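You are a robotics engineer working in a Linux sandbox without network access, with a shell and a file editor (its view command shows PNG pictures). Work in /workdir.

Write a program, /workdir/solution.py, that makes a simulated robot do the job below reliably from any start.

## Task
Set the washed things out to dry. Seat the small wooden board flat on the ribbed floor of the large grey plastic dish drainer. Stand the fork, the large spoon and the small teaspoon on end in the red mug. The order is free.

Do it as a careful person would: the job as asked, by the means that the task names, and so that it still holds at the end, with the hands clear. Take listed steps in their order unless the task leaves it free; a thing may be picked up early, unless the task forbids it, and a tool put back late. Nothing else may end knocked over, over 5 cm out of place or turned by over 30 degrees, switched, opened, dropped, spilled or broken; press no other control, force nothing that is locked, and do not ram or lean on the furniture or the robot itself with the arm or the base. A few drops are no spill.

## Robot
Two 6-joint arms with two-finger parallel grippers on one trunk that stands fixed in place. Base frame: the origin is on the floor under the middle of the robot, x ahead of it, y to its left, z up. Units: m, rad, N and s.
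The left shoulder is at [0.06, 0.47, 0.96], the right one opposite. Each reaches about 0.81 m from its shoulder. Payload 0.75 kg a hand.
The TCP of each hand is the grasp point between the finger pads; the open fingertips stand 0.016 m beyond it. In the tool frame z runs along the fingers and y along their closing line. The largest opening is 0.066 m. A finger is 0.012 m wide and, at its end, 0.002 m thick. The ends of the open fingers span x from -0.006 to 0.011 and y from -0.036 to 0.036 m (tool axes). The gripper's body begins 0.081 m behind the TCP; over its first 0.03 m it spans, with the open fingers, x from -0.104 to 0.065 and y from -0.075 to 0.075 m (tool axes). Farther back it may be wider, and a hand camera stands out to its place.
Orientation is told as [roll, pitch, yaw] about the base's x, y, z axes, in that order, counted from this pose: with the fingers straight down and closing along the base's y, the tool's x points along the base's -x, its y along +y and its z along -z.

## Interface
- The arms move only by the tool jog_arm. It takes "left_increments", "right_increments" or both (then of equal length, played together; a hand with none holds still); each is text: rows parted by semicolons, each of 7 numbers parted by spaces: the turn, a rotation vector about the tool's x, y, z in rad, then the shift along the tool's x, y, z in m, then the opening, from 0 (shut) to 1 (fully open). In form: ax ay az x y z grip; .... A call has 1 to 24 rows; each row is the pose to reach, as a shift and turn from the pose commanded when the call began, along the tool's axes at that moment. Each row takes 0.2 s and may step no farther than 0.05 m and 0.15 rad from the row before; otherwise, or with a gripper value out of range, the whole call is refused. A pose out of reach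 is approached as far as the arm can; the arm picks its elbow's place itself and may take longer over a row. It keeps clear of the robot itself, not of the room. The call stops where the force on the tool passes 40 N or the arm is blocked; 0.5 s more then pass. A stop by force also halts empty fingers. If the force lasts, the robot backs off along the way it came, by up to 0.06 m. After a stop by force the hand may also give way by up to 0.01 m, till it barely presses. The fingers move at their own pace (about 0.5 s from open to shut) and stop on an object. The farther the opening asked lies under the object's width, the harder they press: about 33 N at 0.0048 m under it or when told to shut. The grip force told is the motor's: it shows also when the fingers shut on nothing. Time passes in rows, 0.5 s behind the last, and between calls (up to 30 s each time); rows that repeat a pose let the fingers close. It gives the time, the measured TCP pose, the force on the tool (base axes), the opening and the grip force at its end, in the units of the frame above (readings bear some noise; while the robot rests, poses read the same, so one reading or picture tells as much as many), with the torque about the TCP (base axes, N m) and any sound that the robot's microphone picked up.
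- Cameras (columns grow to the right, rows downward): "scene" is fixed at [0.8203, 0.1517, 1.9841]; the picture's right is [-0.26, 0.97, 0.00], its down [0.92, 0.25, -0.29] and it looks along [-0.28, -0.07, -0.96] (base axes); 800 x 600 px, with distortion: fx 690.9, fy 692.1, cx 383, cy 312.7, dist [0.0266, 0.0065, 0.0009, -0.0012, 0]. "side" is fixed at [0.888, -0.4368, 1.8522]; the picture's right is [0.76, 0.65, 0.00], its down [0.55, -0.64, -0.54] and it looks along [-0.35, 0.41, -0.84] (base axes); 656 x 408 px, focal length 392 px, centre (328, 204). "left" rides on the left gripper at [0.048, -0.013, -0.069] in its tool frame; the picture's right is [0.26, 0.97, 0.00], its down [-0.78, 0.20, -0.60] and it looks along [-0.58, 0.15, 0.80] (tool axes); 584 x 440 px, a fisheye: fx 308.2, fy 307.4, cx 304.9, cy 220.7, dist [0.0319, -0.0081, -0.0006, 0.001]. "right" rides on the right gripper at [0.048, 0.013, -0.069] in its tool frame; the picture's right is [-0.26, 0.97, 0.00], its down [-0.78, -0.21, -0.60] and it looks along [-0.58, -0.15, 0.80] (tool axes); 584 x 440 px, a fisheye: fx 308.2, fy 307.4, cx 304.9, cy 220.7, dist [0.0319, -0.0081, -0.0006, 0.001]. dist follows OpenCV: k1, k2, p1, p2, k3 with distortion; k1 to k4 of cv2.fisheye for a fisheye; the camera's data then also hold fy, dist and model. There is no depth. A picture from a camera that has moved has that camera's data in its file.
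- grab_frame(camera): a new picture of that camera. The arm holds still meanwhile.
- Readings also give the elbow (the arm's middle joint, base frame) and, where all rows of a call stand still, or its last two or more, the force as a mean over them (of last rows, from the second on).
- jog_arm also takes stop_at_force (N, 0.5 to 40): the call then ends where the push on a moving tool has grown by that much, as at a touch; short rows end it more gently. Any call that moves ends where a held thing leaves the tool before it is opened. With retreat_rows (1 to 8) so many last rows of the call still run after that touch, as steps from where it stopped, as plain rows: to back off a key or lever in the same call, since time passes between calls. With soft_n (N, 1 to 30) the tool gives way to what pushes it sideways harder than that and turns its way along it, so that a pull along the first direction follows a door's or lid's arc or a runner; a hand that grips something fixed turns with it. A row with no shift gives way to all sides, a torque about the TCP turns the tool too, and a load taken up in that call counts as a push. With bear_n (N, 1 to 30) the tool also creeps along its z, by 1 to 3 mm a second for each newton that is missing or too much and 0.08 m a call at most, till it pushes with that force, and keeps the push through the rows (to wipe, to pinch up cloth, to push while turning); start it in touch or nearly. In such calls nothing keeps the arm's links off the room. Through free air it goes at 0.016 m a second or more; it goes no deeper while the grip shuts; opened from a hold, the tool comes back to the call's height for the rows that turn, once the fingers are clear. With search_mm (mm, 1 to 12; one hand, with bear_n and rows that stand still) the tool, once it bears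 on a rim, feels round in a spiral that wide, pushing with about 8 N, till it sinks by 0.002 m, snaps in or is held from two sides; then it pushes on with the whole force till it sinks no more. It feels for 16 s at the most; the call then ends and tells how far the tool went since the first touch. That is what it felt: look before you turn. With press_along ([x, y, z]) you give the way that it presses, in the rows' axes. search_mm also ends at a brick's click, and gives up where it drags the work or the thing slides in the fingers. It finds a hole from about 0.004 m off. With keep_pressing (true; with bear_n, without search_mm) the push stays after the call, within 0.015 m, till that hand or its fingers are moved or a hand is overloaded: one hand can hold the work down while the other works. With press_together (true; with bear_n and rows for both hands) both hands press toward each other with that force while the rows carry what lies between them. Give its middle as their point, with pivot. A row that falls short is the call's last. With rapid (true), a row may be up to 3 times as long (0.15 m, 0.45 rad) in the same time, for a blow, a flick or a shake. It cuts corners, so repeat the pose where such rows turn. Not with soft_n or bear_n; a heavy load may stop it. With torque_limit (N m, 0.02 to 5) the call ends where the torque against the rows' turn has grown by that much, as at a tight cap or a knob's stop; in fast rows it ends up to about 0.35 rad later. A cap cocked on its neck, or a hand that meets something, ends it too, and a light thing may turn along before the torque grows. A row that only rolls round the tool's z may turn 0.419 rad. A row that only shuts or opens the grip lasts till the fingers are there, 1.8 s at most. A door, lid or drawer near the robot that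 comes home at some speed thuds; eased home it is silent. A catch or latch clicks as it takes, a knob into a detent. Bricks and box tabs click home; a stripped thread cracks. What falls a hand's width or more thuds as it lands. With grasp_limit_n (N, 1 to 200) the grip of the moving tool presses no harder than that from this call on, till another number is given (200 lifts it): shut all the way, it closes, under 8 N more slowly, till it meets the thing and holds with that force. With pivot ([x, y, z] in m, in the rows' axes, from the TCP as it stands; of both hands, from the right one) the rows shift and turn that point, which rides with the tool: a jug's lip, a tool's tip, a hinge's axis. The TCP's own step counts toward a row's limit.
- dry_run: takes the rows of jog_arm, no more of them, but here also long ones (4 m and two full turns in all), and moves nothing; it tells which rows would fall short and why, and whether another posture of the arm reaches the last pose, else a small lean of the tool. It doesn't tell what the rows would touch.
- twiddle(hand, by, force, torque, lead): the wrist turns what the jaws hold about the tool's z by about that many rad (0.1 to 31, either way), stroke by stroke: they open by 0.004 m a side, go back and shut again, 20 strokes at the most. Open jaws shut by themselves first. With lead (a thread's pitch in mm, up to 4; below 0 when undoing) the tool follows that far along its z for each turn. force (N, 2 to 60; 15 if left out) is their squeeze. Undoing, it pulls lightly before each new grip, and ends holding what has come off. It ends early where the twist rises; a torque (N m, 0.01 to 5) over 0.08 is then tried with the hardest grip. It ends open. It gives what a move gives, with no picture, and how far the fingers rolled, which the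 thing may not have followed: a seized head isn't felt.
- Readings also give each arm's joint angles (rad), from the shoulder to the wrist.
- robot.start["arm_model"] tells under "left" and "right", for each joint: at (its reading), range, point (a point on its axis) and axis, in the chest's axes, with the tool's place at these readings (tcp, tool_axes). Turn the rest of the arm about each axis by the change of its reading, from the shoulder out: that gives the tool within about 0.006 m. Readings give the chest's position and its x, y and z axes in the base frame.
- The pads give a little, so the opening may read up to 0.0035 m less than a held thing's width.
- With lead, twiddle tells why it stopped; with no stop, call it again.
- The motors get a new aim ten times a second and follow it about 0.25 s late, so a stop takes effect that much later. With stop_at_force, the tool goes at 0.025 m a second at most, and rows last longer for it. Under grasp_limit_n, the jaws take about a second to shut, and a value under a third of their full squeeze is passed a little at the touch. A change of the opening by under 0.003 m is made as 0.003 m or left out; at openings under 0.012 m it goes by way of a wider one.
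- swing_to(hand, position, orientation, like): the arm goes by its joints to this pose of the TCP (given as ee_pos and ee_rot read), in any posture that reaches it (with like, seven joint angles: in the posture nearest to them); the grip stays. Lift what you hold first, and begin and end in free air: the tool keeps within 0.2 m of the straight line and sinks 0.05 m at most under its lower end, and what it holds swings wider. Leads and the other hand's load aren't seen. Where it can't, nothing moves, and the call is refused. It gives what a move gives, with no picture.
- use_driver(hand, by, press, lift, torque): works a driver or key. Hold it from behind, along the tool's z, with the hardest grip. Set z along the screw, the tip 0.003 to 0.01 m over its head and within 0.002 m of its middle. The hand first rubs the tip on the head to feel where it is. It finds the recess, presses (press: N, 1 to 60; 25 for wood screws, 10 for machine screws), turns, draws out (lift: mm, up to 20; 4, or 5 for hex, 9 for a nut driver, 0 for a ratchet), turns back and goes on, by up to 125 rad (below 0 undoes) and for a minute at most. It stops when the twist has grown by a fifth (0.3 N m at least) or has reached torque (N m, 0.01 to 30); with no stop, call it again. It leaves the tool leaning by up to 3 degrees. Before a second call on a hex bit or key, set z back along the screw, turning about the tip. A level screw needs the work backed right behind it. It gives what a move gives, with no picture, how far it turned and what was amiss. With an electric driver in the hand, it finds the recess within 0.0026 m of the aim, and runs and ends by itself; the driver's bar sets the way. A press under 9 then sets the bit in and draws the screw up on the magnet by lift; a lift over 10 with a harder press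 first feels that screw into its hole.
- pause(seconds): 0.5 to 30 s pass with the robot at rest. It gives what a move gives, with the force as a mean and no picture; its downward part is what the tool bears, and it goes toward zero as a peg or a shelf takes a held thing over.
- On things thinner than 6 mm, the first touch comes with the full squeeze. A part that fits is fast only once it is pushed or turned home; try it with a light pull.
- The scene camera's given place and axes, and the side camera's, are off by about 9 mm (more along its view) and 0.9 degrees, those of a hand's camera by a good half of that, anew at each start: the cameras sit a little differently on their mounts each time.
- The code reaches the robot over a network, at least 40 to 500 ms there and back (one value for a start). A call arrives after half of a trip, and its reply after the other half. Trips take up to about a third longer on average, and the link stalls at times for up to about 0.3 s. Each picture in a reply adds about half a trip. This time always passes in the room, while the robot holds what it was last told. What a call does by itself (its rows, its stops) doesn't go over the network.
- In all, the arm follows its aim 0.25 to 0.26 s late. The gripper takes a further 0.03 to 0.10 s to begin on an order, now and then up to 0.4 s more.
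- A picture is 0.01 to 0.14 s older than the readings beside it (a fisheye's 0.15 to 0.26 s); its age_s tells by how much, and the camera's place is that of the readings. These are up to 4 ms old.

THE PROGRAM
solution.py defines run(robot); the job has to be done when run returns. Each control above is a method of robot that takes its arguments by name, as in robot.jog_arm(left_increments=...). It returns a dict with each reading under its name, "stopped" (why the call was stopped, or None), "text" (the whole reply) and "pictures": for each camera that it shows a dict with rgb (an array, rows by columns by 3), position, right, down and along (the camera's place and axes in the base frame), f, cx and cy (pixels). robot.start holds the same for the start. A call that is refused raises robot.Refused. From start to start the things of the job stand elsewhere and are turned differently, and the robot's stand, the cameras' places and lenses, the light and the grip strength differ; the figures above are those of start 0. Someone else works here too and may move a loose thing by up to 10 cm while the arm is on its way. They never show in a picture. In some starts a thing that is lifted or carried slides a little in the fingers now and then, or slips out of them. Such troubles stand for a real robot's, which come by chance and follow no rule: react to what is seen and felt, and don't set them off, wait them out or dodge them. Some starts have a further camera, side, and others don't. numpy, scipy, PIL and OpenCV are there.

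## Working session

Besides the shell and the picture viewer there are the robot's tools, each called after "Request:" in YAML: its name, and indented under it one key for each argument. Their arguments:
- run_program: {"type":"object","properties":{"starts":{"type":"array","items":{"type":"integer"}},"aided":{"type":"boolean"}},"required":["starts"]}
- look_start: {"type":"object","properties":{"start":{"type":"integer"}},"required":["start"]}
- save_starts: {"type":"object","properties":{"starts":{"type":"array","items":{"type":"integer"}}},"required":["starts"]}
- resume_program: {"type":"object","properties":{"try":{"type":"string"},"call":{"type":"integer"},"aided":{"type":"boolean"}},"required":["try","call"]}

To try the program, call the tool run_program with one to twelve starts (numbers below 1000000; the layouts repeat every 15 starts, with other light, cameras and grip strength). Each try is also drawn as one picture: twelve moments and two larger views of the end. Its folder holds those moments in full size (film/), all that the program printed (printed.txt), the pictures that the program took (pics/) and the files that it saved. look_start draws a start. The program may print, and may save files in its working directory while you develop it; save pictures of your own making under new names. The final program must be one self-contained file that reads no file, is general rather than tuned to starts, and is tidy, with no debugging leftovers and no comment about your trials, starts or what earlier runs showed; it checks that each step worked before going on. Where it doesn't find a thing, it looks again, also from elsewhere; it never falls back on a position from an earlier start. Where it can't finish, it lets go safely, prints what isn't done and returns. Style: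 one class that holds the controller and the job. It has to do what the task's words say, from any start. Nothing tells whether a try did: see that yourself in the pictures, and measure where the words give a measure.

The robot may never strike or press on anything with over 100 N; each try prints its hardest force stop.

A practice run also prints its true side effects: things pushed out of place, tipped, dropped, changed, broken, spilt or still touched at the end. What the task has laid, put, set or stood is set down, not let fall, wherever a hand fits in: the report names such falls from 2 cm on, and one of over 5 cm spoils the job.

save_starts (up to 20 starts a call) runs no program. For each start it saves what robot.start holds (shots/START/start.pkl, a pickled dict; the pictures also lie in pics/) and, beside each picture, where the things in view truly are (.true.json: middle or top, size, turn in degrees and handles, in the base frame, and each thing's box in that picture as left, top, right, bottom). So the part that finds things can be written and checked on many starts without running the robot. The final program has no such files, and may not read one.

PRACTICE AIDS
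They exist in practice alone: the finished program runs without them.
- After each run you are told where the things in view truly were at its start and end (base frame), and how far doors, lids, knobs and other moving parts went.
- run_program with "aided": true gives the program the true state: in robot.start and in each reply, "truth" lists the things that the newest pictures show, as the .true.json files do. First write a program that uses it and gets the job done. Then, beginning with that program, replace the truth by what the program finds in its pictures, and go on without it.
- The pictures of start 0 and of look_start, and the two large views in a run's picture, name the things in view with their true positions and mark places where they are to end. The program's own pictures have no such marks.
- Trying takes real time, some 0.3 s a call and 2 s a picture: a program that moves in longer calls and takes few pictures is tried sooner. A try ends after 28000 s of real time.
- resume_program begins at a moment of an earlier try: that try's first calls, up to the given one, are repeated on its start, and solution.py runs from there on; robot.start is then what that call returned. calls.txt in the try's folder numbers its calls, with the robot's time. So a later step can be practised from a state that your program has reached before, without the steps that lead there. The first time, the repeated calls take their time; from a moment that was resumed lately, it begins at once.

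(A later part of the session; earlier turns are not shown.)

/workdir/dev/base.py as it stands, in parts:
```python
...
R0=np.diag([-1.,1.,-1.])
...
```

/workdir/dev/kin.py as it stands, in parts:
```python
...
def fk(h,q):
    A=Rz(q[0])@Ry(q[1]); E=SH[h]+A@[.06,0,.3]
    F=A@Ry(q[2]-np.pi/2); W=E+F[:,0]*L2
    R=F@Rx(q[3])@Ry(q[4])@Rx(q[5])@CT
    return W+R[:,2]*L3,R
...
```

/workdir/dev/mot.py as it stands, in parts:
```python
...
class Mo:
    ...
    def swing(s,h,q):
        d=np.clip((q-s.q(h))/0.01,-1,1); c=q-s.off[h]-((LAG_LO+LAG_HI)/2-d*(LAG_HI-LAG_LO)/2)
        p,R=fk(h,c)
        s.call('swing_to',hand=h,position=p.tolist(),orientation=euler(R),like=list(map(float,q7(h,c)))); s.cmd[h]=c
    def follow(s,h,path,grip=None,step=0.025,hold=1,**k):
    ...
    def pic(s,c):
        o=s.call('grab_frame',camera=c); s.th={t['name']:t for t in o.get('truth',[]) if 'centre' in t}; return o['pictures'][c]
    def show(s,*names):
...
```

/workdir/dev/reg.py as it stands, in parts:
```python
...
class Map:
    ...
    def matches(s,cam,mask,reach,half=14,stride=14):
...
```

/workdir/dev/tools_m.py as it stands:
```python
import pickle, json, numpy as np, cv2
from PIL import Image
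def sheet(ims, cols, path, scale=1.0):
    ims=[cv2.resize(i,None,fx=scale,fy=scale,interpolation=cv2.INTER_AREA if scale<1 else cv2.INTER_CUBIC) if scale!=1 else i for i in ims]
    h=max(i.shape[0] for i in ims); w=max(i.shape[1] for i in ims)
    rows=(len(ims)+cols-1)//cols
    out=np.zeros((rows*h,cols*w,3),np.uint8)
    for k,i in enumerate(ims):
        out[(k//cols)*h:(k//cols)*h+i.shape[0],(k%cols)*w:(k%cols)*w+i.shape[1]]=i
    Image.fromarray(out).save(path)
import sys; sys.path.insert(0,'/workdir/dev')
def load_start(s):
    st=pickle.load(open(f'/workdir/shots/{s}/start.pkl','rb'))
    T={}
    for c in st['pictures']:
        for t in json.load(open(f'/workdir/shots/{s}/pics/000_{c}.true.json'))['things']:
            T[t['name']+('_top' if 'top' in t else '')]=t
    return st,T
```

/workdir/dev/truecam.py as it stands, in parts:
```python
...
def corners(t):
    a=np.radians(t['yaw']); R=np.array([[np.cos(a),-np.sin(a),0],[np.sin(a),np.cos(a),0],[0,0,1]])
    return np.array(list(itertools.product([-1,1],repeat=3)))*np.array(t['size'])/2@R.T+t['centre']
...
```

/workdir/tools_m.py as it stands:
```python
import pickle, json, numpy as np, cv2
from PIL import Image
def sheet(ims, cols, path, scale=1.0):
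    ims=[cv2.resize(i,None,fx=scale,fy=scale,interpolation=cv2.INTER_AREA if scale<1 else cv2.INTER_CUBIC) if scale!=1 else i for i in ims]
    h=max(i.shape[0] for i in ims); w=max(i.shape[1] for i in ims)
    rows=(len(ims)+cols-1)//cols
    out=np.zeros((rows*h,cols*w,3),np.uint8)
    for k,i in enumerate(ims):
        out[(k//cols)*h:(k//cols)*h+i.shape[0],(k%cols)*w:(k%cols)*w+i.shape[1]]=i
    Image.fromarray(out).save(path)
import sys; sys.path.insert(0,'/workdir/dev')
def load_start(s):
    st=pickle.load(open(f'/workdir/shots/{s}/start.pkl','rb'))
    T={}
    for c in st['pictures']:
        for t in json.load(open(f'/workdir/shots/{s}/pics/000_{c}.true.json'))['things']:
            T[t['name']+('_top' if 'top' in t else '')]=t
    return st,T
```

View /tmp/a.png

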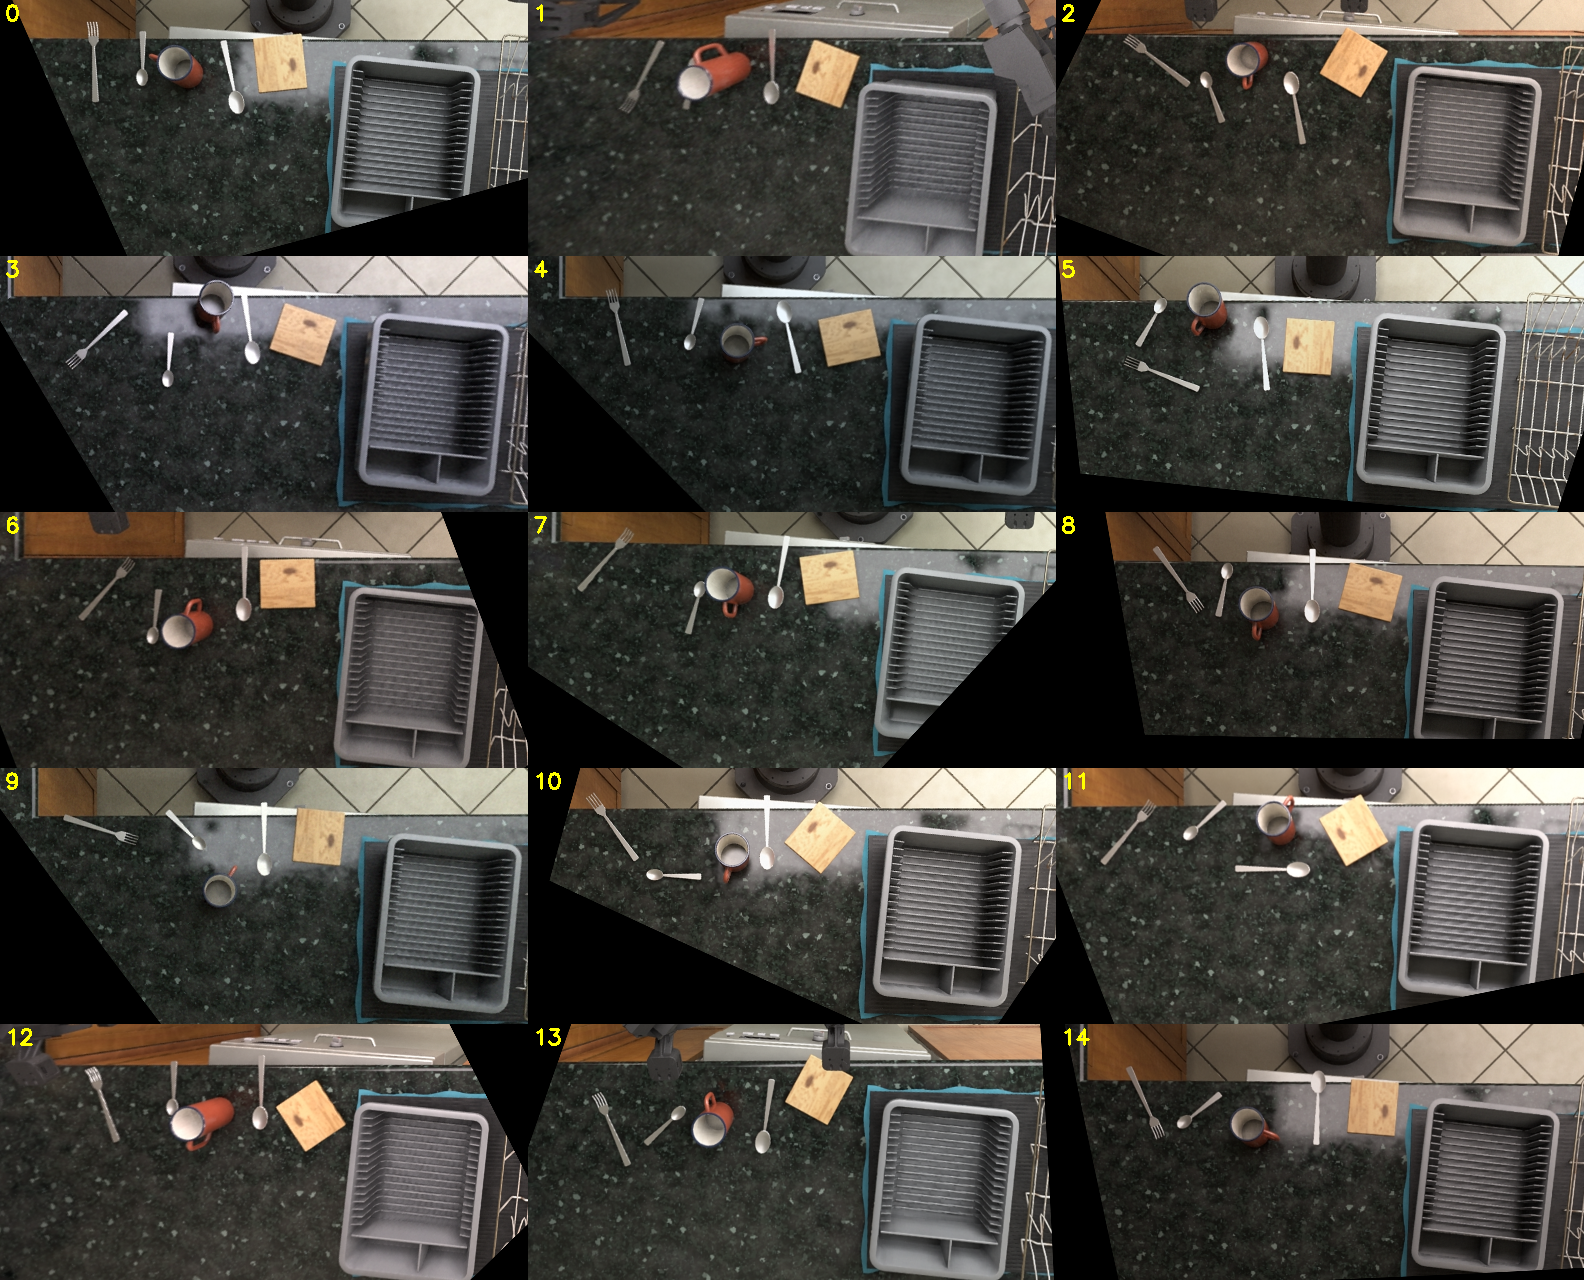

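```bash
mkdir -p /workdir/src; cd /workdir/src; cat > a_head.py <<'E'
"""Stands the cutlery in the red mug and lays the small board in the dish drainer.

Both arms are first calibrated against the scene camera by the counter's grain. Things are found by their
outlines, and every pose is planned against a model of the gripper and of what stands on the counter.
"""
from itertools import product
from types import SimpleNamespace as Record

import cv2
import numpy as np
from scipy.optimize import least_squares, minimize
from scipy.spatial.transform import Rotation

# The arms. Joints: waist, shoulder, elbow, forearm roll, wrist pitch, wrist roll.
HANDS = ("right", "left")
SHOULDER = {"right": np.array([0.06, -0.47, 0.96]), "left": np.array([0.06, 0.47, 0.96])}
JOINT_SIGN = {"right": np.ones(6), "left": np.array([-1.0, 1, 1, -1, 1, -1])}
UPPER_ARM, FOREARM, WRIST_TO_TCP = np.array([0.06, 0.0, 0.3]), 0.3, 0.2
TOOL_ON_WRIST = np.array([[0.0, 0, 1], [0, 1, 0], [-1, 0, 0]])
FINGERS_DOWN = np.diag([-1.0, 1, -1])
JOINT_MIN = np.array([-3.05, -1.81, 0.035, -3.05, -1.83, -3.05])
JOINT_MAX = np.array([3.05, 1.22, 3.10, 3.05, 2.19, 3.05])
ELBOW_MIN = 0.7  # stretched farther, the joints' friction reads as a force over the limit
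LAG_RISING = np.array([-0.002, 0.008, -0.003, -0.004, -0.002, -0.006])  # reading less command, as a joint rises
LAG_FALLING = np.array([0.002, 0.042, 0.012, 0.004, 0.008, 0.006])

# The gripper, in tool axes. Finger sections: z, least x, most x, thickness. Body boxes: two corners.
HALF_OPENING = 0.033
FINGERTIP = np.array([0.003, 0.0, 0.016])
FINGER_SECTIONS = np.array([[16, -4, 11, 3], [0, -9, 13, 9], [-20, -18, 20, 18], [-40, -28, 28, 27],
                            [-60, -32, 32, 35], [-80, -32, 32, 35]]) / 1000
BODY_BOXES = np.array([[[-36, -75, -105], [33, 75, -80]], [[33, -22, -105], [66, 28, -72]],
                       [[-38, -25, -230], [25, 25, -105]], [[-115, -35, -148], [-38, 35, -103]]]) / 1000

# The things. Cutlery: distances from the handle's end, and the half widths there.
COUNTER_Z = 0.9
CUTLERY = {
    "teaspoon": ([0, .094, .098, .105, .115, .125, .132, .135], [.0065, .003, .007, .012, .014, .012, .007, .002]),
    "large spoon": ([0, .129, .134, .143, .157, .171, .181, .185], [.0075, .003, .009, .016, .019, .016, .009, .002]),
    "fork": ([0, .137, .143, .150, .162, .195], [.0075, .003, .007, .012, .012, .011]),
}
MUG_RADIUS, MUG_INNER, MUG_FLOOR, MUG_RIM = 0.04, 0.036, 0.905, 0.992
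BOARD_HALF, BOARD_THICKNESS = np.array([0.0675, 0.06]), 0.008
DRAINER_HALF, DRAINER_RIM, DRAINER_FLOOR = np.array([0.191, 0.149]), 0.99, 0.92
RIBS_OFFSET, RIBS_HALF = -0.03, np.array([0.125, 0.1])  # the ribbed floor, along and across the drainer

UP = np.array([0.0, 0.0, 1.0])


def about(axis, angle):
    """Rotation matrices about the x, y or z axis (0, 1, 2)."""
    i, j = (axis + 1) % 3, (axis + 2) % 3
    matrix = np.zeros(np.shape(angle) + (3, 3))
    matrix[..., axis, axis] = 1
    matrix[..., i, i] = matrix[..., j, j] = np.cos(angle)
    matrix[..., j, i] = np.sin(angle)
    matrix[..., i, j] = -np.sin(angle)
    return matrix


def turn(vector):
    return Rotation.from_rotvec(vector).as_matrix()


def turn_between(axes, goal):
    """The rotation vector, in the first axes, that leads to the second."""
    return Rotation.from_matrix(axes.T @ goal).as_rotvec()


def wrap(angle):
    return (angle + np.pi) % (2 * np.pi) - np.pi


def along(heading):
    return np.stack([np.cos(heading), np.sin(heading), np.zeros(np.shape(heading))], -1)


def norm(vectors):
    return np.linalg.norm(vectors, axis=-1)


def apply(axes, vectors):
    return np.einsum("...ij,...j->...i", axes, vectors)


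def placed(position, axes, points):
    """Points that ride with one pose or with many, in the base frame."""
    return position[..., None, :] + points @ np.swapaxes(axes, -1, -2)


def grid(*values):
    """All combinations of the values, one flat array for each argument."""
    return [a.ravel() for a in np.meshgrid(*values, indexing="ij")]


def tool_axes(heading, tilt, roll=0.0, lean=0.0):
    """Fingers down, tilted forward along the heading, leaned sideways and rolled about themselves."""
    return about(2, heading) @ about(1, -tilt) @ about(0, lean) @ FINGERS_DOWN @ about(2, roll)


def euler(axes):
    matrix = axes @ FINGERS_DOWN
    yaw = np.arctan2(matrix[1, 0], matrix[0, 0])
    rest = about(2, -yaw) @ matrix
    return [float(np.arctan2(-rest[1, 2], rest[1, 1])), float(np.arctan2(-rest[2, 0], rest[0, 0])), float(yaw)]


def elbow_of(hand, q):
    return SHOULDER[hand] + about(2, q[..., 0]) @ about(1, q[..., 1]) @ UPPER_ARM


def forward(hand, q):
    """Position and axes of the TCP at these joint angles."""
    forearm = about(2, q[..., 0]) @ about(1, q[..., 1] + q[..., 2] - np.pi / 2)
    axes = forearm @ about(0, q[..., 3]) @ about(1, q[..., 4]) @ about(0, q[..., 5]) @ TOOL_ON_WRIST
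    return elbow_of(hand, q) + forearm[..., 0] * FOREARM + axes[..., 2] * WRIST_TO_TCP, axes


def inverse(hand, position, axes, flip):
    """Joint angles for TCP poses, with the wrist bent up where flip is set; nan where out of reach."""
    wrist = position - axes[..., 2] * WRIST_TO_TCP - SHOULDER[hand]
    upper, slant, span = norm(UPPER_ARM), np.arctan2(UPPER_ARM[0], UPPER_ARM[2]), norm(wrist)
    with np.errstate(invalid="ignore"):
        at_shoulder = np.arccos((upper ** 2 + span ** 2 - FOREARM ** 2) / (2 * upper * span))
        at_elbow = np.arccos((upper ** 2 + FOREARM ** 2 - span ** 2) / (2 * upper * FOREARM))
    waist = np.arctan2(wrist[..., 1], wrist[..., 0])
    shoulder = np.arctan2(norm(wrist[..., :2]), wrist[..., 2]) - at_shoulder - slant
    elbow = np.pi - at_elbow + slant
    rest = about(1, np.pi / 2 - shoulder - elbow) @ about(2, -waist) @ axes @ TOOL_ON_WRIST.T
    sign = np.where(flip, -1.0, 1.0)
    return np.stack([waist, shoulder, elbow, np.arctan2(sign * rest[..., 1, 0], -sign * rest[..., 2, 0]),
                     sign * np.arccos(np.clip(rest[..., 0, 0], -1, 1)),
                     np.arctan2(sign * rest[..., 0, 1], sign * rest[..., 0, 2])], -1)


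def nearest(hand, position, axes, like):
    """The joint angles for one pose that lie nearest to the given ones."""
    both = [inverse(hand, position, axes, flip) for flip in (False, True)]
    return min(both, key=lambda q: np.abs(q - like).sum())


def comfortable(q, margin=0.15):
    """Whether the arm can work in these postures."""
    return np.all((q > JOINT_MIN + margin) & (q < JOINT_MAX - margin), -1) & (q[..., 2] > ELBOW_MIN)


def finger_points(opening):
    """Points on the edges of both fingers."""
    heights = np.array([16, 8, 0, -10, -20, -30, -40, -50, -60, -75]) / 1000
    low, high, thick = (np.interp(-heights, -FINGER_SECTIONS[:, 0], FINGER_SECTIONS[:, k]) for k in (1, 2, 3))
    edges = [(low, 0 * thick), (high, 0 * thick), (low, thick), (high, thick), ((low + high) / 2, thick)]
    return np.concatenate([np.c_[x, side * (opening * HALF_OPENING + y), heights] for x, y in edges for side in (1, -1)])


def box_points(low, high, spacing):
    """Points on the faces of a box."""
    points = np.c_[tuple(grid(*[np.linspace(a, b, int((b - a) / spacing) + 2) for a, b in zip(low, high)]))]
    return points[np.any(np.isclose(points, low) | np.isclose(points, high), axis=1)]


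BODY_POINTS = np.concatenate([box_points(low, high, 0.024) for low, high in BODY_BOXES])


def box_distance(points, pose, half, top):
    """Signed distance to an upright box without a bottom; the pose is x, y and heading."""
    local = (points[..., :2] - pose[:2]) @ about(2, pose[2])[:2, :2]
    beyond = np.concatenate([np.abs(local) - half, points[..., 2:] - top], -1)
    return norm(np.maximum(beyond, 0)) + np.minimum(beyond.max(-1), 0)


def rod_distance(points, start, end, radius):
    share = np.clip((points - start) @ (end - start) / np.sum((end - start) ** 2), 0, 1)
    return norm(points - start - share[..., None] * (end - start)) - radius


def project(view, points):
    """Pixel columns and rows of points in the base frame."""
    x, y, z = np.moveaxis((points - view.position) @ view.axes, -1, 0)
    k = view.dist
    if view.fisheye:
        radius = np.hypot(x, y) + 1e-9
        angle = np.arctan2(radius, z)
        scale = angle * np.polyval([k[3], k[2], k[1], k[0], 1], np.minimum(angle, 1.4) ** 2) / radius
        flat = [x * scale, y * scale]
    else:
        a, b = (np.clip(v / np.maximum(z, 1e-3), -3, 3) for v in (x, y))
        square = a * a + b * b
        scale = np.polyval([k[4], k[1], k[0], 1], np.minimum(square, 1))
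        flat = [a * scale + 2 * k[2] * a * b + k[3] * (square + 2 * a * a),
                b * scale + 2 * k[3] * a * b + k[2] * (square + 2 * b * b)]
    return (np.stack(flat, -1) * view.focal + view.centre).astype(np.float32)


def top_view(view, image, box, height, step):
    """An image of the view redrawn on a level plane (rows along x, columns along y), and where it is seen."""
    x, y = np.meshgrid(np.arange(box[0], box[1], step), np.arange(box[2], box[3], step), indexing="ij")
    points = np.stack([x, y, np.full_like(x, height)], -1)
    pixels, distance = project(view, points), norm(points - view.position)
    pixel_size = distance / view.focal[0]
    drawn = cv2.remap(image, pixels, None, cv2.INTER_LINEAR)
    for ratio in (2, 4):
        fine = step > ratio * pixel_size
        if fine.any():
            drawn[fine] = cv2.remap(cv2.GaussianBlur(image, (0, 0), 0.6 * ratio), pixels, None, cv2.INTER_LINEAR)[fine]
    sharp = pixel_size * distance < 0.005 * (view.position[2] - height)
    return drawn, sharp & (cv2.remap(view.free, pixels, None, cv2.INTER_NEAREST) > 0)


def blur(image, seen, sigma):
    weight = seen.astype(np.float32)
    return cv2.GaussianBlur(image * weight, (0, 0), sigma) / (cv2.GaussianBlur(weight, (0, 0), sigma) + 1e-4)


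def brightness(view):
    return np.log(view.rgb.mean(-1, dtype=np.float32) + 12)


def grain(view, box, step):
    """The counter's fine pattern as the view shows it from above."""
    image, seen = top_view(view, brightness(view), box, COUNTER_Z, step)
    detail = blur(image, seen, 1) - blur(image, seen, 5)
    return (detail / np.sqrt(blur(detail ** 2, seen, 10) + 1e-4) * seen).astype(np.float32), seen


class Setback(Exception):
    """A step did not work; the job looks again and tries anew."""


E
cat > b_motion.py <<'E'
class DryingJob:
    """The controller of both arms and the job that they do."""

    def __init__(self, robot):
        self.robot = robot
        self.readings = robot.start
        self.command = dict.fromkeys(HANDS)  # commanded joint angles, None when they aren't known
        self.opening = dict.fromkeys(HANDS, 1.0)
        self.load = dict.fromkeys(HANDS)  # points of what a hand holds, in tool axes
        self.errors = np.zeros((5, 6))  # scene camera's pose; of each arm its joints' zeros and its camera's mount
        self.matches = []
        self.edge = 0.4  # x of the counter's front edge; a safe guess until it has been seen
        self.things = {}  # x, y and heading of what lies on the counter
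        self.standing = {}  # foot and top of the cutlery in the mug

    # ---- Moving -------------------------------------------------------------------------------------------

    def call(self, control, **arguments):
        try:
            reply = getattr(self.robot, control)(**arguments)
        except self.robot.Refused as refusal:
            raise Setback(f"{control} was refused: {refusal}")
        if control != "grab_frame":
            self.readings = reply
        return reply

    def read_joints(self, hand):
        return np.array(self.readings[hand + "_joint angles"])[[0, 1, 3, 4, 5, 6]] * JOINT_SIGN[hand]

    def zeros(self, hand):
        return self.errors[1 + 2 * HANDS.index(hand)]

    def joints(self, hand):
        return self.read_joints(hand) + self.zeros(hand)

    def pose(self, hand):
        return forward(hand, self.joints(hand))

    def check(self, hand, reply):
        """After a stop the commanded pose is unknown and the step has failed."""
        if reply["stopped"]:
            self.command[hand] = None
            raise Setback(reply["stopped"])

    def swing(self, hand, q):
        """Goes by the joints to a posture, allowing for how they trail."""
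        rising = np.clip((q - self.joints(hand)) / 0.01, -1, 1) / 2 + 0.5
        command = q - self.zeros(hand) - rising * LAG_RISING - (1 - rising) * LAG_FALLING
        position, axes = forward(hand, command)
        reply = self.call("swing_to", hand=hand, position=position.tolist(), orientation=euler(axes),
                          like=np.insert(command * JOINT_SIGN[hand], 2, 0.0).tolist())
        self.command[hand] = command
        self.check(hand, reply)

    def jog(self, hand, rows, **options):
        text = ";".join(" ".join(f"{value:.5f}" for value in row) for row in rows)
        self.check(hand, self.call("jog_arm", **{hand + "_increments": text}, **options))

    def follow(self, hand, path, opening):
        """Leads the arm through closely spaced postures, commanding each joint ahead by its lag."""
        if self.command[hand] is None:
            self.swing(hand, self.joints(hand))
        q, commands = self.joints(hand), [self.command[hand]]
        lag = self.read_joints(hand) - commands[0]
        short = np.abs(path[-1] - q) < 0.05
        rising = np.where(short, np.minimum(lag, LAG_RISING), LAG_RISING)
        falling = np.where(short, np.maximum(lag, LAG_FALLING), LAG_FALLING)
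        for goal in path:
            lag = lag + (np.where(goal > q, rising, falling) - lag) * np.minimum(1, np.abs(goal - q) / 0.01)
            q, command = goal, goal - self.zeros(hand) - lag
            (a, a_axes), (b, b_axes) = forward(hand, commands[-1]), forward(hand, command)
            parts = int(max(norm(b - a) / 0.04, norm(turn_between(a_axes, b_axes)) / 0.13)) + 1
            commands += list(np.linspace(commands[-1], command, parts + 1)[1:])
        commands.append(commands[-1])
        openings = np.r_[np.linspace(self.opening[hand], opening, len(commands) - 1), opening]
        self.opening[hand] = opening
        for first in range(0, len(commands) - 1, 24):
            positions, axes = forward(hand, np.array(commands[first:first + 25]))
            self.jog(hand, [[*turn_between(axes[0], axes[k]), *(positions[k] - positions[0]) @ axes[0],
                             openings[first + k]] for k in range(1, len(positions))])
        self.command[hand] = nearest(hand, *forward(hand, commands[-1]), self.read_joints(hand))
        if not np.abs(self.command[hand] - self.read_joints(hand)).max() < 0.15:
            self.command[hand] = None

    def line(self, hand, position, axes=None, opening=None, step=0.02):
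        """Moves the TCP in a straight line, by about one step a row."""
        start, start_axes = self.pose(hand)
        rotation = np.zeros(3) if axes is None else turn_between(start_axes, axes)
        parts = int(max(norm(position - start) / step, norm(rotation) / (4 * step))) + 1
        path = [self.joints(hand)]
        for share in np.linspace(0, 1, parts + 1)[1:]:
            path.append(nearest(hand, start + (position - start) * share, start_axes @ turn(rotation * share), path[-1]))
        if not np.all((np.array(path[1:]) > JOINT_MIN - 0.05) & (np.array(path[1:]) < JOINT_MAX + 0.05)):
            raise Setback("a pose is out of reach")
        self.follow(hand, path[1:], self.opening[hand] if opening is None else opening)

    def settle(self, hand, position, axes, opening=None, step=0.02):
        """Moves in a line and corrects what the soft joints leave over."""
        for _ in range(3):
            self.line(hand, position, axes, opening, step)
            if norm(self.pose(hand)[0] - position) < 0.0025:
                break

    def grip(self, hand, opening):
        self.opening[hand] = opening
        self.jog(hand, [[0, 0, 0, 0, 0, 0, opening]] * 3)

    def width(self, hand):
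        return self.readings[hand + "_width"]

E
cat > c_calib.py <<'E'
    # ---- Cameras and calibration --------------------------------------------------------------------------

    def true_camera(self, view, errors):
        """Where a picture was really taken from, if the robot and its cameras have these errors."""
        position, axes = view.told
        if view.camera == "scene":
            return position + errors[0, :3], turn(errors[0, 3:]) @ axes
        zeros, mount = errors[1 + 2 * HANDS.index(view.camera):][:2]
        (read, read_axes), (tcp, tool) = forward(view.camera, view.joints), forward(view.camera, view.joints + zeros)
        return tcp + tool @ ((position - read) @ read_axes + mount[:3]), tool @ turn(mount[3:]) @ read_axes.T @ axes

    def correct(self, view):
        view.position, view.axes = self.true_camera(view, self.errors)
        return view

    def look(self, camera):
        picture = self.call("grab_frame", camera=camera)["pictures"][camera]
        u, _, vt = np.linalg.svd(np.array([picture["right"], picture["down"], picture["along"]], float).T)
        view = self.correct(Record(
            camera=camera, rgb=picture["rgb"], told=(np.array(picture["position"], float), u @ vt),
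            focal=np.array([picture["f"], picture.get("fy", picture["f"])]),
            centre=np.array([picture["cx"], picture["cy"]]), dist=picture.get("dist", np.zeros(5)),
            fisheye=picture.get("model") == "fisheye", joints=self.read_joints(camera) if camera in HANDS else None))
        view.free = np.ones(view.rgb.shape[:2], np.uint8)
        for hand in HANDS:
            for part in self.arm_parts(hand, own_camera=hand == camera):
                self.cover(view.free, view, part)
        view.free = cv2.erode(view.free, np.ones((11, 11)), borderValue=1)
        return view

    def arm_parts(self, hand, own_camera):
        """Clouds of points, each around one convex part of an arm."""
        position, axes = self.pose(hand)
        fingers = finger_points(self.width(hand) / (2 * HALF_OPENING))
        parts = [placed(position, axes, fingers[(side * fingers[:, 1] >= 0) & (np.abs(fingers[:, 2] - z) < 0.021)])
                 for side in (1, -1) for z in (0.0, -0.02, -0.04, -0.06)]
        if not own_camera:
            parts += [placed(position, axes, box_points(low, high, 1)) for low, high in BODY_BOXES]
            elbow, cube = elbow_of(hand, self.joints(hand)), box_points([-0.035] * 3, [0.035] * 3, 1)
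            parts += [np.r_[elbow + cube, end + cube] for end in (SHOULDER[hand], position - axes[:, 2] * WRIST_TO_TCP)]
        return parts

    @staticmethod
    def cover(mask, view, points):
        """Clears from a mask what a convex cloud of points hides."""
        points = points[(points - view.position) @ view.axes[:, 2] > 0.005]
        if len(points) > 2:
            cv2.fillConvexPoly(mask, cv2.convexHull(project(view, points).astype(np.int32)), 0)

    def match_grain(self, scene, view, reach):
        """Pairs of rays, of a hand's camera and of the scene camera, that meet on the counter."""
        box, step, half = (0.46, 1.05, -0.8, 0.2), 0.0015, 14
        known, _ = grain(self.correct(scene), box, step)
        image, seen = grain(self.correct(view), box, step)
        known = np.pad(known, reach)
        pairs = []
        for i, j in product(*(range(0, size - 2 * half, half) for size in image.shape)):
            if seen[i:i + 2 * half + 1, j:j + 2 * half + 1].mean() < 0.9:
                continue
            fit = cv2.matchTemplate(known[i:i + 2 * (half + reach) + 1, j:j + 2 * (half + reach) + 1],
                                    image[i:i + 2 * half + 1, j:j + 2 * half + 1], cv2.TM_CCOEFF_NORMED)
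            _, peak, _, (b, a) = cv2.minMaxLoc(fit)
            if peak > 0.35 and 0 < a < 2 * reach and 0 < b < 2 * reach:
                fine = [(high - low) / (2 * (2 * peak - high - low) + 1e-9)
                        for low, high in ((fit[a - 1, b], fit[a + 1, b]), (fit[a, b - 1], fit[a, b + 1]))]
                pairs.append([[i, j], [i + a - reach + fine[0], j + b - reach + fine[1]]])
        if len(pairs) < 20:
            return None
        pairs = np.array(pairs) + half
        _, agree = cv2.findHomography(pairs[:, 0], pairs[:, 1], cv2.RANSAC, 1 + reach / 12, maxIters=5000)
        if agree is None or agree.sum() < 20:
            return None
        pairs = pairs[agree[:, 0] > 0]
        pairs = pairs[np.linspace(0, len(pairs) - 1, min(len(pairs), 50)).astype(int)] * step + [box[0], box[2]]
        points = np.insert(pairs, 2, COUNTER_Z, axis=-1)
        return view, (points[:, 0] - view.position) @ view.axes, (points[:, 1] - scene.position) @ scene.axes

    def fit_errors(self, scene, matches):
        """Finds the errors of the cameras and joints that bring all pairs of rays together."""
        joints, mount = [0.03, 0.01, 0.01, 0.04, 0.04, 0.04], [0.006] * 3 + [0.008] * 3
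        spread = np.array([[0.009] * 3 + [0.012] * 3, joints, mount, joints, mount])

        def landing(camera, rays):
            rays = rays @ camera[1].T
            return camera[0][:2] + rays[:, :2] * (COUNTER_Z - camera[0][2]) / rays[:, 2:]

        def residuals(scaled):
            errors = scaled.reshape(spread.shape) * spread
            overhead = self.true_camera(scene, errors)
            gaps = [landing(self.true_camera(view, errors), own) - landing(overhead, other) for view, own, other in matches]
            return np.r_[np.concatenate(gaps).ravel() / 0.003, scaled]

        result = least_squares(residuals, (self.errors / spread).ravel(), loss="soft_l1", max_nfev=12)
        self.errors = result.x.reshape(spread.shape) * spread

    def register(self, scene, view):
        """Adds a picture of a hand's camera to the calibration; tells whether it could be used."""
        before = self.errors
        for reach in (36, 10, 4):
            match = self.match_grain(scene, view, reach)
            if match is None:
                self.errors = before
                return False
            self.fit_errors(scene, self.matches + [match])
        self.matches.append(match)
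        return True

E
cd ..; cat > t_.py <<'E'
from tools_m import *
src=''.join(open('src/'+f).read() for f in ('a_head.py','b_motion.py','c_calib.py'))
exec(src)
import kin
rng=np.random.default_rng(0)
q=rng.uniform(JOINT_MIN,JOINT_MAX,(5,6)); q[:,1]=0.3; q[:,2]=1.2
p,R=forward('left',q); print(np.abs(p-np.array([kin.fk('left',x)[0] for x in q])).max(), np.abs(inverse('left',p,R,q[:,4]<0)-q).max(),len(BODY_POINTS))
class Fake:
    def __init__(s,st): s.start=st; s.pic=st
    def grab_frame(s,camera): return s.pic
L=pickle.load(open('runs/011_start0/log.pkl','rb')); L8=pickle.load(open('runs/008_start0/log.pkl','rb'))
ims=[]
for L,sel in ((L,[0,3]),(L8,[0,1,3])):
  f=Fake(L[0][2]); j=DryingJob(f); k=0
  for n,kw,o in L:
    if 'left_ee_pos' in o: j.readings=o
    if n=='grab_frame' and kw['camera'] in HANDS:
        if k in sel:
            f.pic=o; v=j.look(kw['camera']); im=(255*(v.rgb/255)**0.5).astype(np.uint8); im[cv2.Canny(v.free*255,50,100)>0]=(255,0,0); ims.append(im)
        k+=1
j.readings=L[0][2]; f.pic=L[0][2]; v=j.look('scene'); im=v.rgb.copy(); im[cv2.Canny(v.free*255,50,100)>0]=(255,0,0); ims.append(cv2.resize(im,(584,440)))
sheet(ims,3,'/tmp/a.png',0.8)
E
python t_.py
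```

```text
4.440892098500626e-16 8.881784197001252e-16 264
```

View /tmp/a.png

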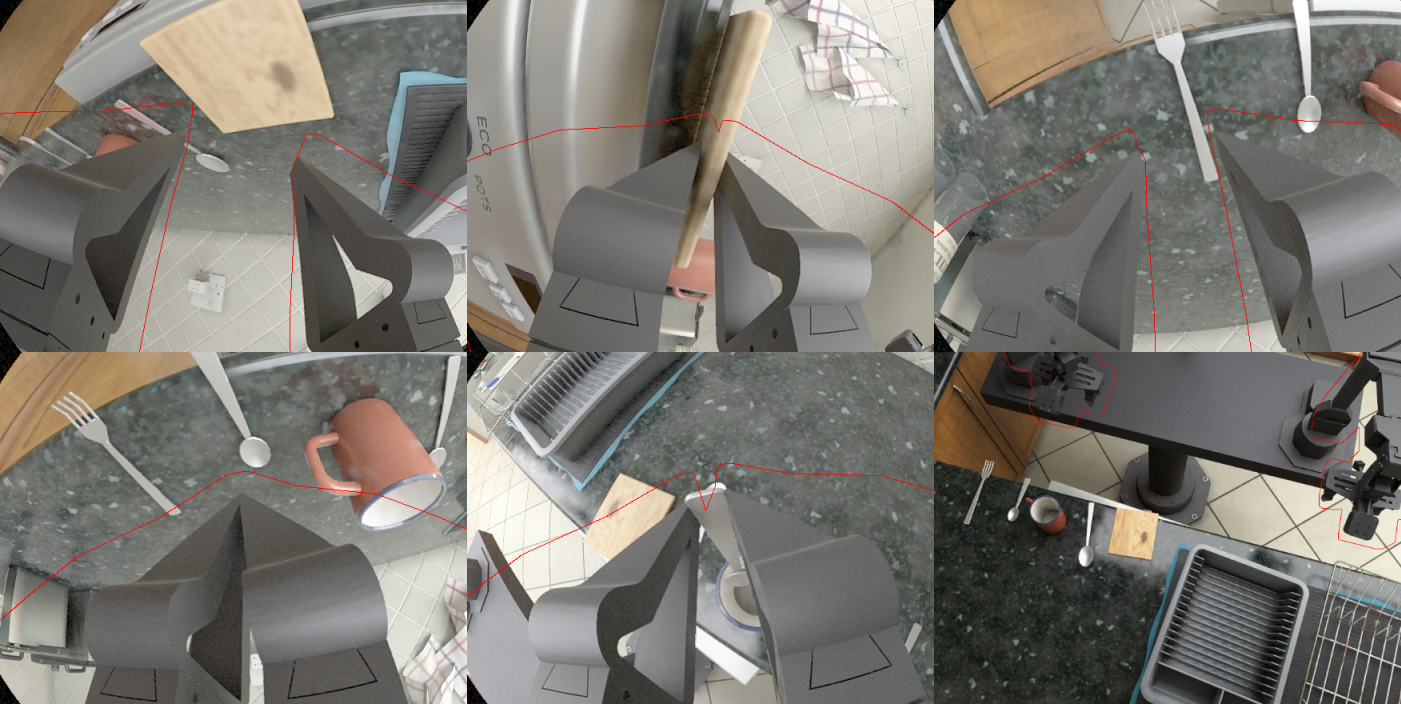

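```bash
cd /workdir; python - <<'E'
s=open('src/a_head.py').read()
s=s.replace("edges = [(low, 0 * thick), (high, 0 * thick), (low, thick), (high, thick), ((low + high) / 2, thick)]","edges = [(low, 0 * thick), (high, 0 * thick), (0.4 * low, thick), (0.4 * high, thick)]")
open('src/a_head.py','w').write(s)
E
cat > t_.py <<'E'
from tools_m import *
src=''.join(open('src/'+f).read() for f in ('a_head.py','b_motion.py','c_calib.py'))
exec(src)
np.set_printoptions(precision=2,suppress=True,linewidth=200)
class Fake:
    def __init__(s,st): s.start=st; s.pic=st
    def grab_frame(s,camera): return s.pic
st,T=load_start(0); j=DryingJob(Fake(st)); sc=j.look('scene')
rng=np.random.default_rng(1)
joints, mount = [0.03, 0.01, 0.01, 0.04, 0.04, 0.04], [0.006] * 3 + [0.008] * 3
spread = np.array([[0.009] * 3 + [0.012] * 3, joints, mount, joints, mount]).ravel()
def landing(camera, rays):
    rays = rays @ camera[1].T
    return camera[0][:2] + rays[:, :2] * (COUNTER_Z - camera[0][2]) / rays[:, 2:]
G=np.c_[tuple(grid(np.arange(0.5,0.93,0.021),np.arange(-0.55,0.1,0.021),[0.9]))]
out={}
Hall=np.eye(30)
for hand in HANDS:
    v0=j.look(hand); p0,R0=j.pose(hand); mp=(v0.position-p0)@R0; mR=R0.T@v0.axes
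    free=cv2.erode(v0.free,np.ones((31,31)),borderValue=0); C=[]
    while len(C)<350:
        a=rng.choice(np.arange(0,0.7,0.1)) if hand=='right' else rng.choice(np.arange(-0.9,-0.45,0.1))
        r=rng.choice(np.arange(0.45,0.7,0.05)); z=rng.choice([1.06,1.08,1.1]); tilt=rng.choice(np.arange(0,1.01,0.2)); roll=rng.choice(np.arange(-2.8,2.9,0.4)); lean=rng.choice([-0.4,-0.2,0,0.2,0.4])
        p=SHOULDER[hand]+r*along(a); p[2]=z; R=tool_axes(a,tilt,roll,lean); q=inverse(hand,p,R,False)
        if not comfortable(q) or q[2]<0.85 or q[4]<0.4 or placed(p,R,BODY_POINTS)[:,2].min()<1.06: continue
        v=Record(**vars(v0)); v.joints=q; v.told=(p+R@mp,R@mR); j.correct(v)
        uv=project(v,G); d=norm(G-v.position); ok=(uv[:,0]>0)&(uv[:,0]<583)&(uv[:,1]>0)&(uv[:,1]<439)&(d*d/308<0.005*(v.position[2]-.9))
        ok[ok]=free[uv[ok,1].astype(int),uv[ok,0].astype(int)]>0
        if ok.sum()<110: continue
        P=G[ok][np.linspace(0,ok.sum()-1,50).astype(int)]; own=(P-v.position)@v.axes; oth=(P-sc.position)@sc.axes
        def f(x): e=(x*spread).reshape(5,6); return (landing(j.true_camera(v,e),own)-landing(j.true_camera(sc,e),oth)).ravel()
        J=np.array([(f(np.eye(30)[k]*1e-3)-f(np.zeros(30)))/1e-3 for k in range(30)]).T
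        k0=6+12*HANDS.index(hand); N=J[:,k0:k0+6]/spread[k0:k0+6]*0.002
        S=np.eye(100)*0.0008**2+N@N.T
        C.append(((round(a,1),round(r,2),z,round(tilt,1),round(roll,1),lean),J.T@np.linalg.solve(S,J),ok.sum()))
    # targets: fingertip vs counter point seen by own camera, and vs scene camera
    TJ=[]
    for a,r,tilt,roll in ((0.1,0.5,0,0),(0.4,0.55,0.3,1.5),(0.6,0.62,0.5,0),(0.3,0.5,0.2,3),(0.3,0.5,0.2,-1.5),(0.5,0.6,1.1,0)):
        a=a if hand=='right' else -a-0.1
        p=SHOULDER[hand]+r*along(a); p[2]=0.93; R=tool_axes(a,tilt,roll); q=inverse(hand,p,R,False)
        v=Record(**vars(v0)); v.joints=q; v.told=(p+R@mp,R@mR); j.correct(v); P=np.array([[p[0],p[1],0.9]]); own=(P-v.position)@v.axes; oth=(P-sc.position)@sc.axes
        def f(x):
            e=(x*spread).reshape(5,6); t=forward(hand,q+e[1+2*HANDS.index(hand)])[0]
            return np.r_[landing(j.true_camera(v,e),own)[0]-t[:2],landing(j.true_camera(sc,e),oth)[0]-t[:2],t[2]*1.5]
        TJ.append(np.array([(f(np.eye(30)[k]*1e-3)-f(np.zeros(30)))/1e-3 for k in range(30)]).T)
    TJ=np.concatenate(TJ); err=lambda H: np.sqrt(np.diag(TJ@np.linalg.solve(H,TJ.T)).reshape(-1,5).mean(0))*1000
    sel=[]
    for it in range(7*3):
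        if len(sel)==7: sel.pop(0)
        H=Hall+sum(C[k][1] for k in sel)
        sel.append(min((k for k in range(len(C)) if k not in sel),key=lambda k:(err(H+C[k][1])**2).sum()))
        if it<7 or it==20: print(hand,len(sel),err(H+C[sel[-1]][1]))
    Hall=Hall+sum(C[k][1] for k in sel)
    for k in sorted(sel,key=lambda k:C[k][0][4]): print([float(x) for x in C[k][0]],C[k][2])
E
python t_.py
```

```text
right 1 [10.84  6.4   6.09  6.29  7.1 ]
right 2 [4.18 2.29 2.12 1.94 3.3 ]
right 3 [2.93 1.46 1.01 1.02 2.25]
right 4 [2.24 0.97 0.64 0.73 1.78]
right 5 [1.91 0.84 0.58 0.61 1.41]
right 6 [1.73 0.76 0.5  0.55 1.21]
right 7 [1.59 0.71 0.45 0.49 1.11]
right 7 [1.53 0.7  0.47 0.5  1.04]
[0.0, 0.45, 1.1, 0.0, -1.2, 0.4] 342
[0.1, 0.45, 1.1, 1.0, -0.0, 0.4] 247
[0.6, 0.5, 1.06, 0.4, -0.0, -0.4] 375
[0.3, 0.5, 1.1, 1.0, 0.4, -0.4] 174
[0.6, 0.55, 1.1, 1.0, 1.2, -0.4] 233
[0.5, 0.65, 1.1, 1.0, 2.0, 0.4] 335
[0.1, 0.5, 1.08, 0.2, 2.8, 0.4] 204
left 1 [9.06 5.94 4.95 4.2  7.03]
left 2 [4.35 2.35 2.52 1.58 3.69]
left 3 [2.39 1.41 1.12 1.21 1.85]
left 4 [2.11 1.13 0.6  0.74 1.47]
left 5 [1.83 0.98 0.56 0.69 1.27]
left 6 [1.62 0.87 0.48 0.6  1.16]
left 7 [1.49 0.8  0.46 0.56 1.09]
left 7 [1.43 0.79 0.47 0.6  1.07]
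[-0.9, 0.45, 1.1, 1.0, -2.4, 0.4] 167
[-0.9, 0.6, 1.06, 0.6, -0.4, 0.4] 284
[-0.5, 0.55, 1.08, 0.4, -0.0, -0.4] 244
[-0.7, 0.5, 1.1, 1.0, 0.4, 0.4] 222
[-0.5, 0.6, 1.1, 1.0, 0.8, -0.4] 212
[-0.6, 0.6, 1.1, 1.0, 2.0, -0.4] 217
[-0.5, 0.5, 1.1, 0.2, 2.4, -0.4] 175
```

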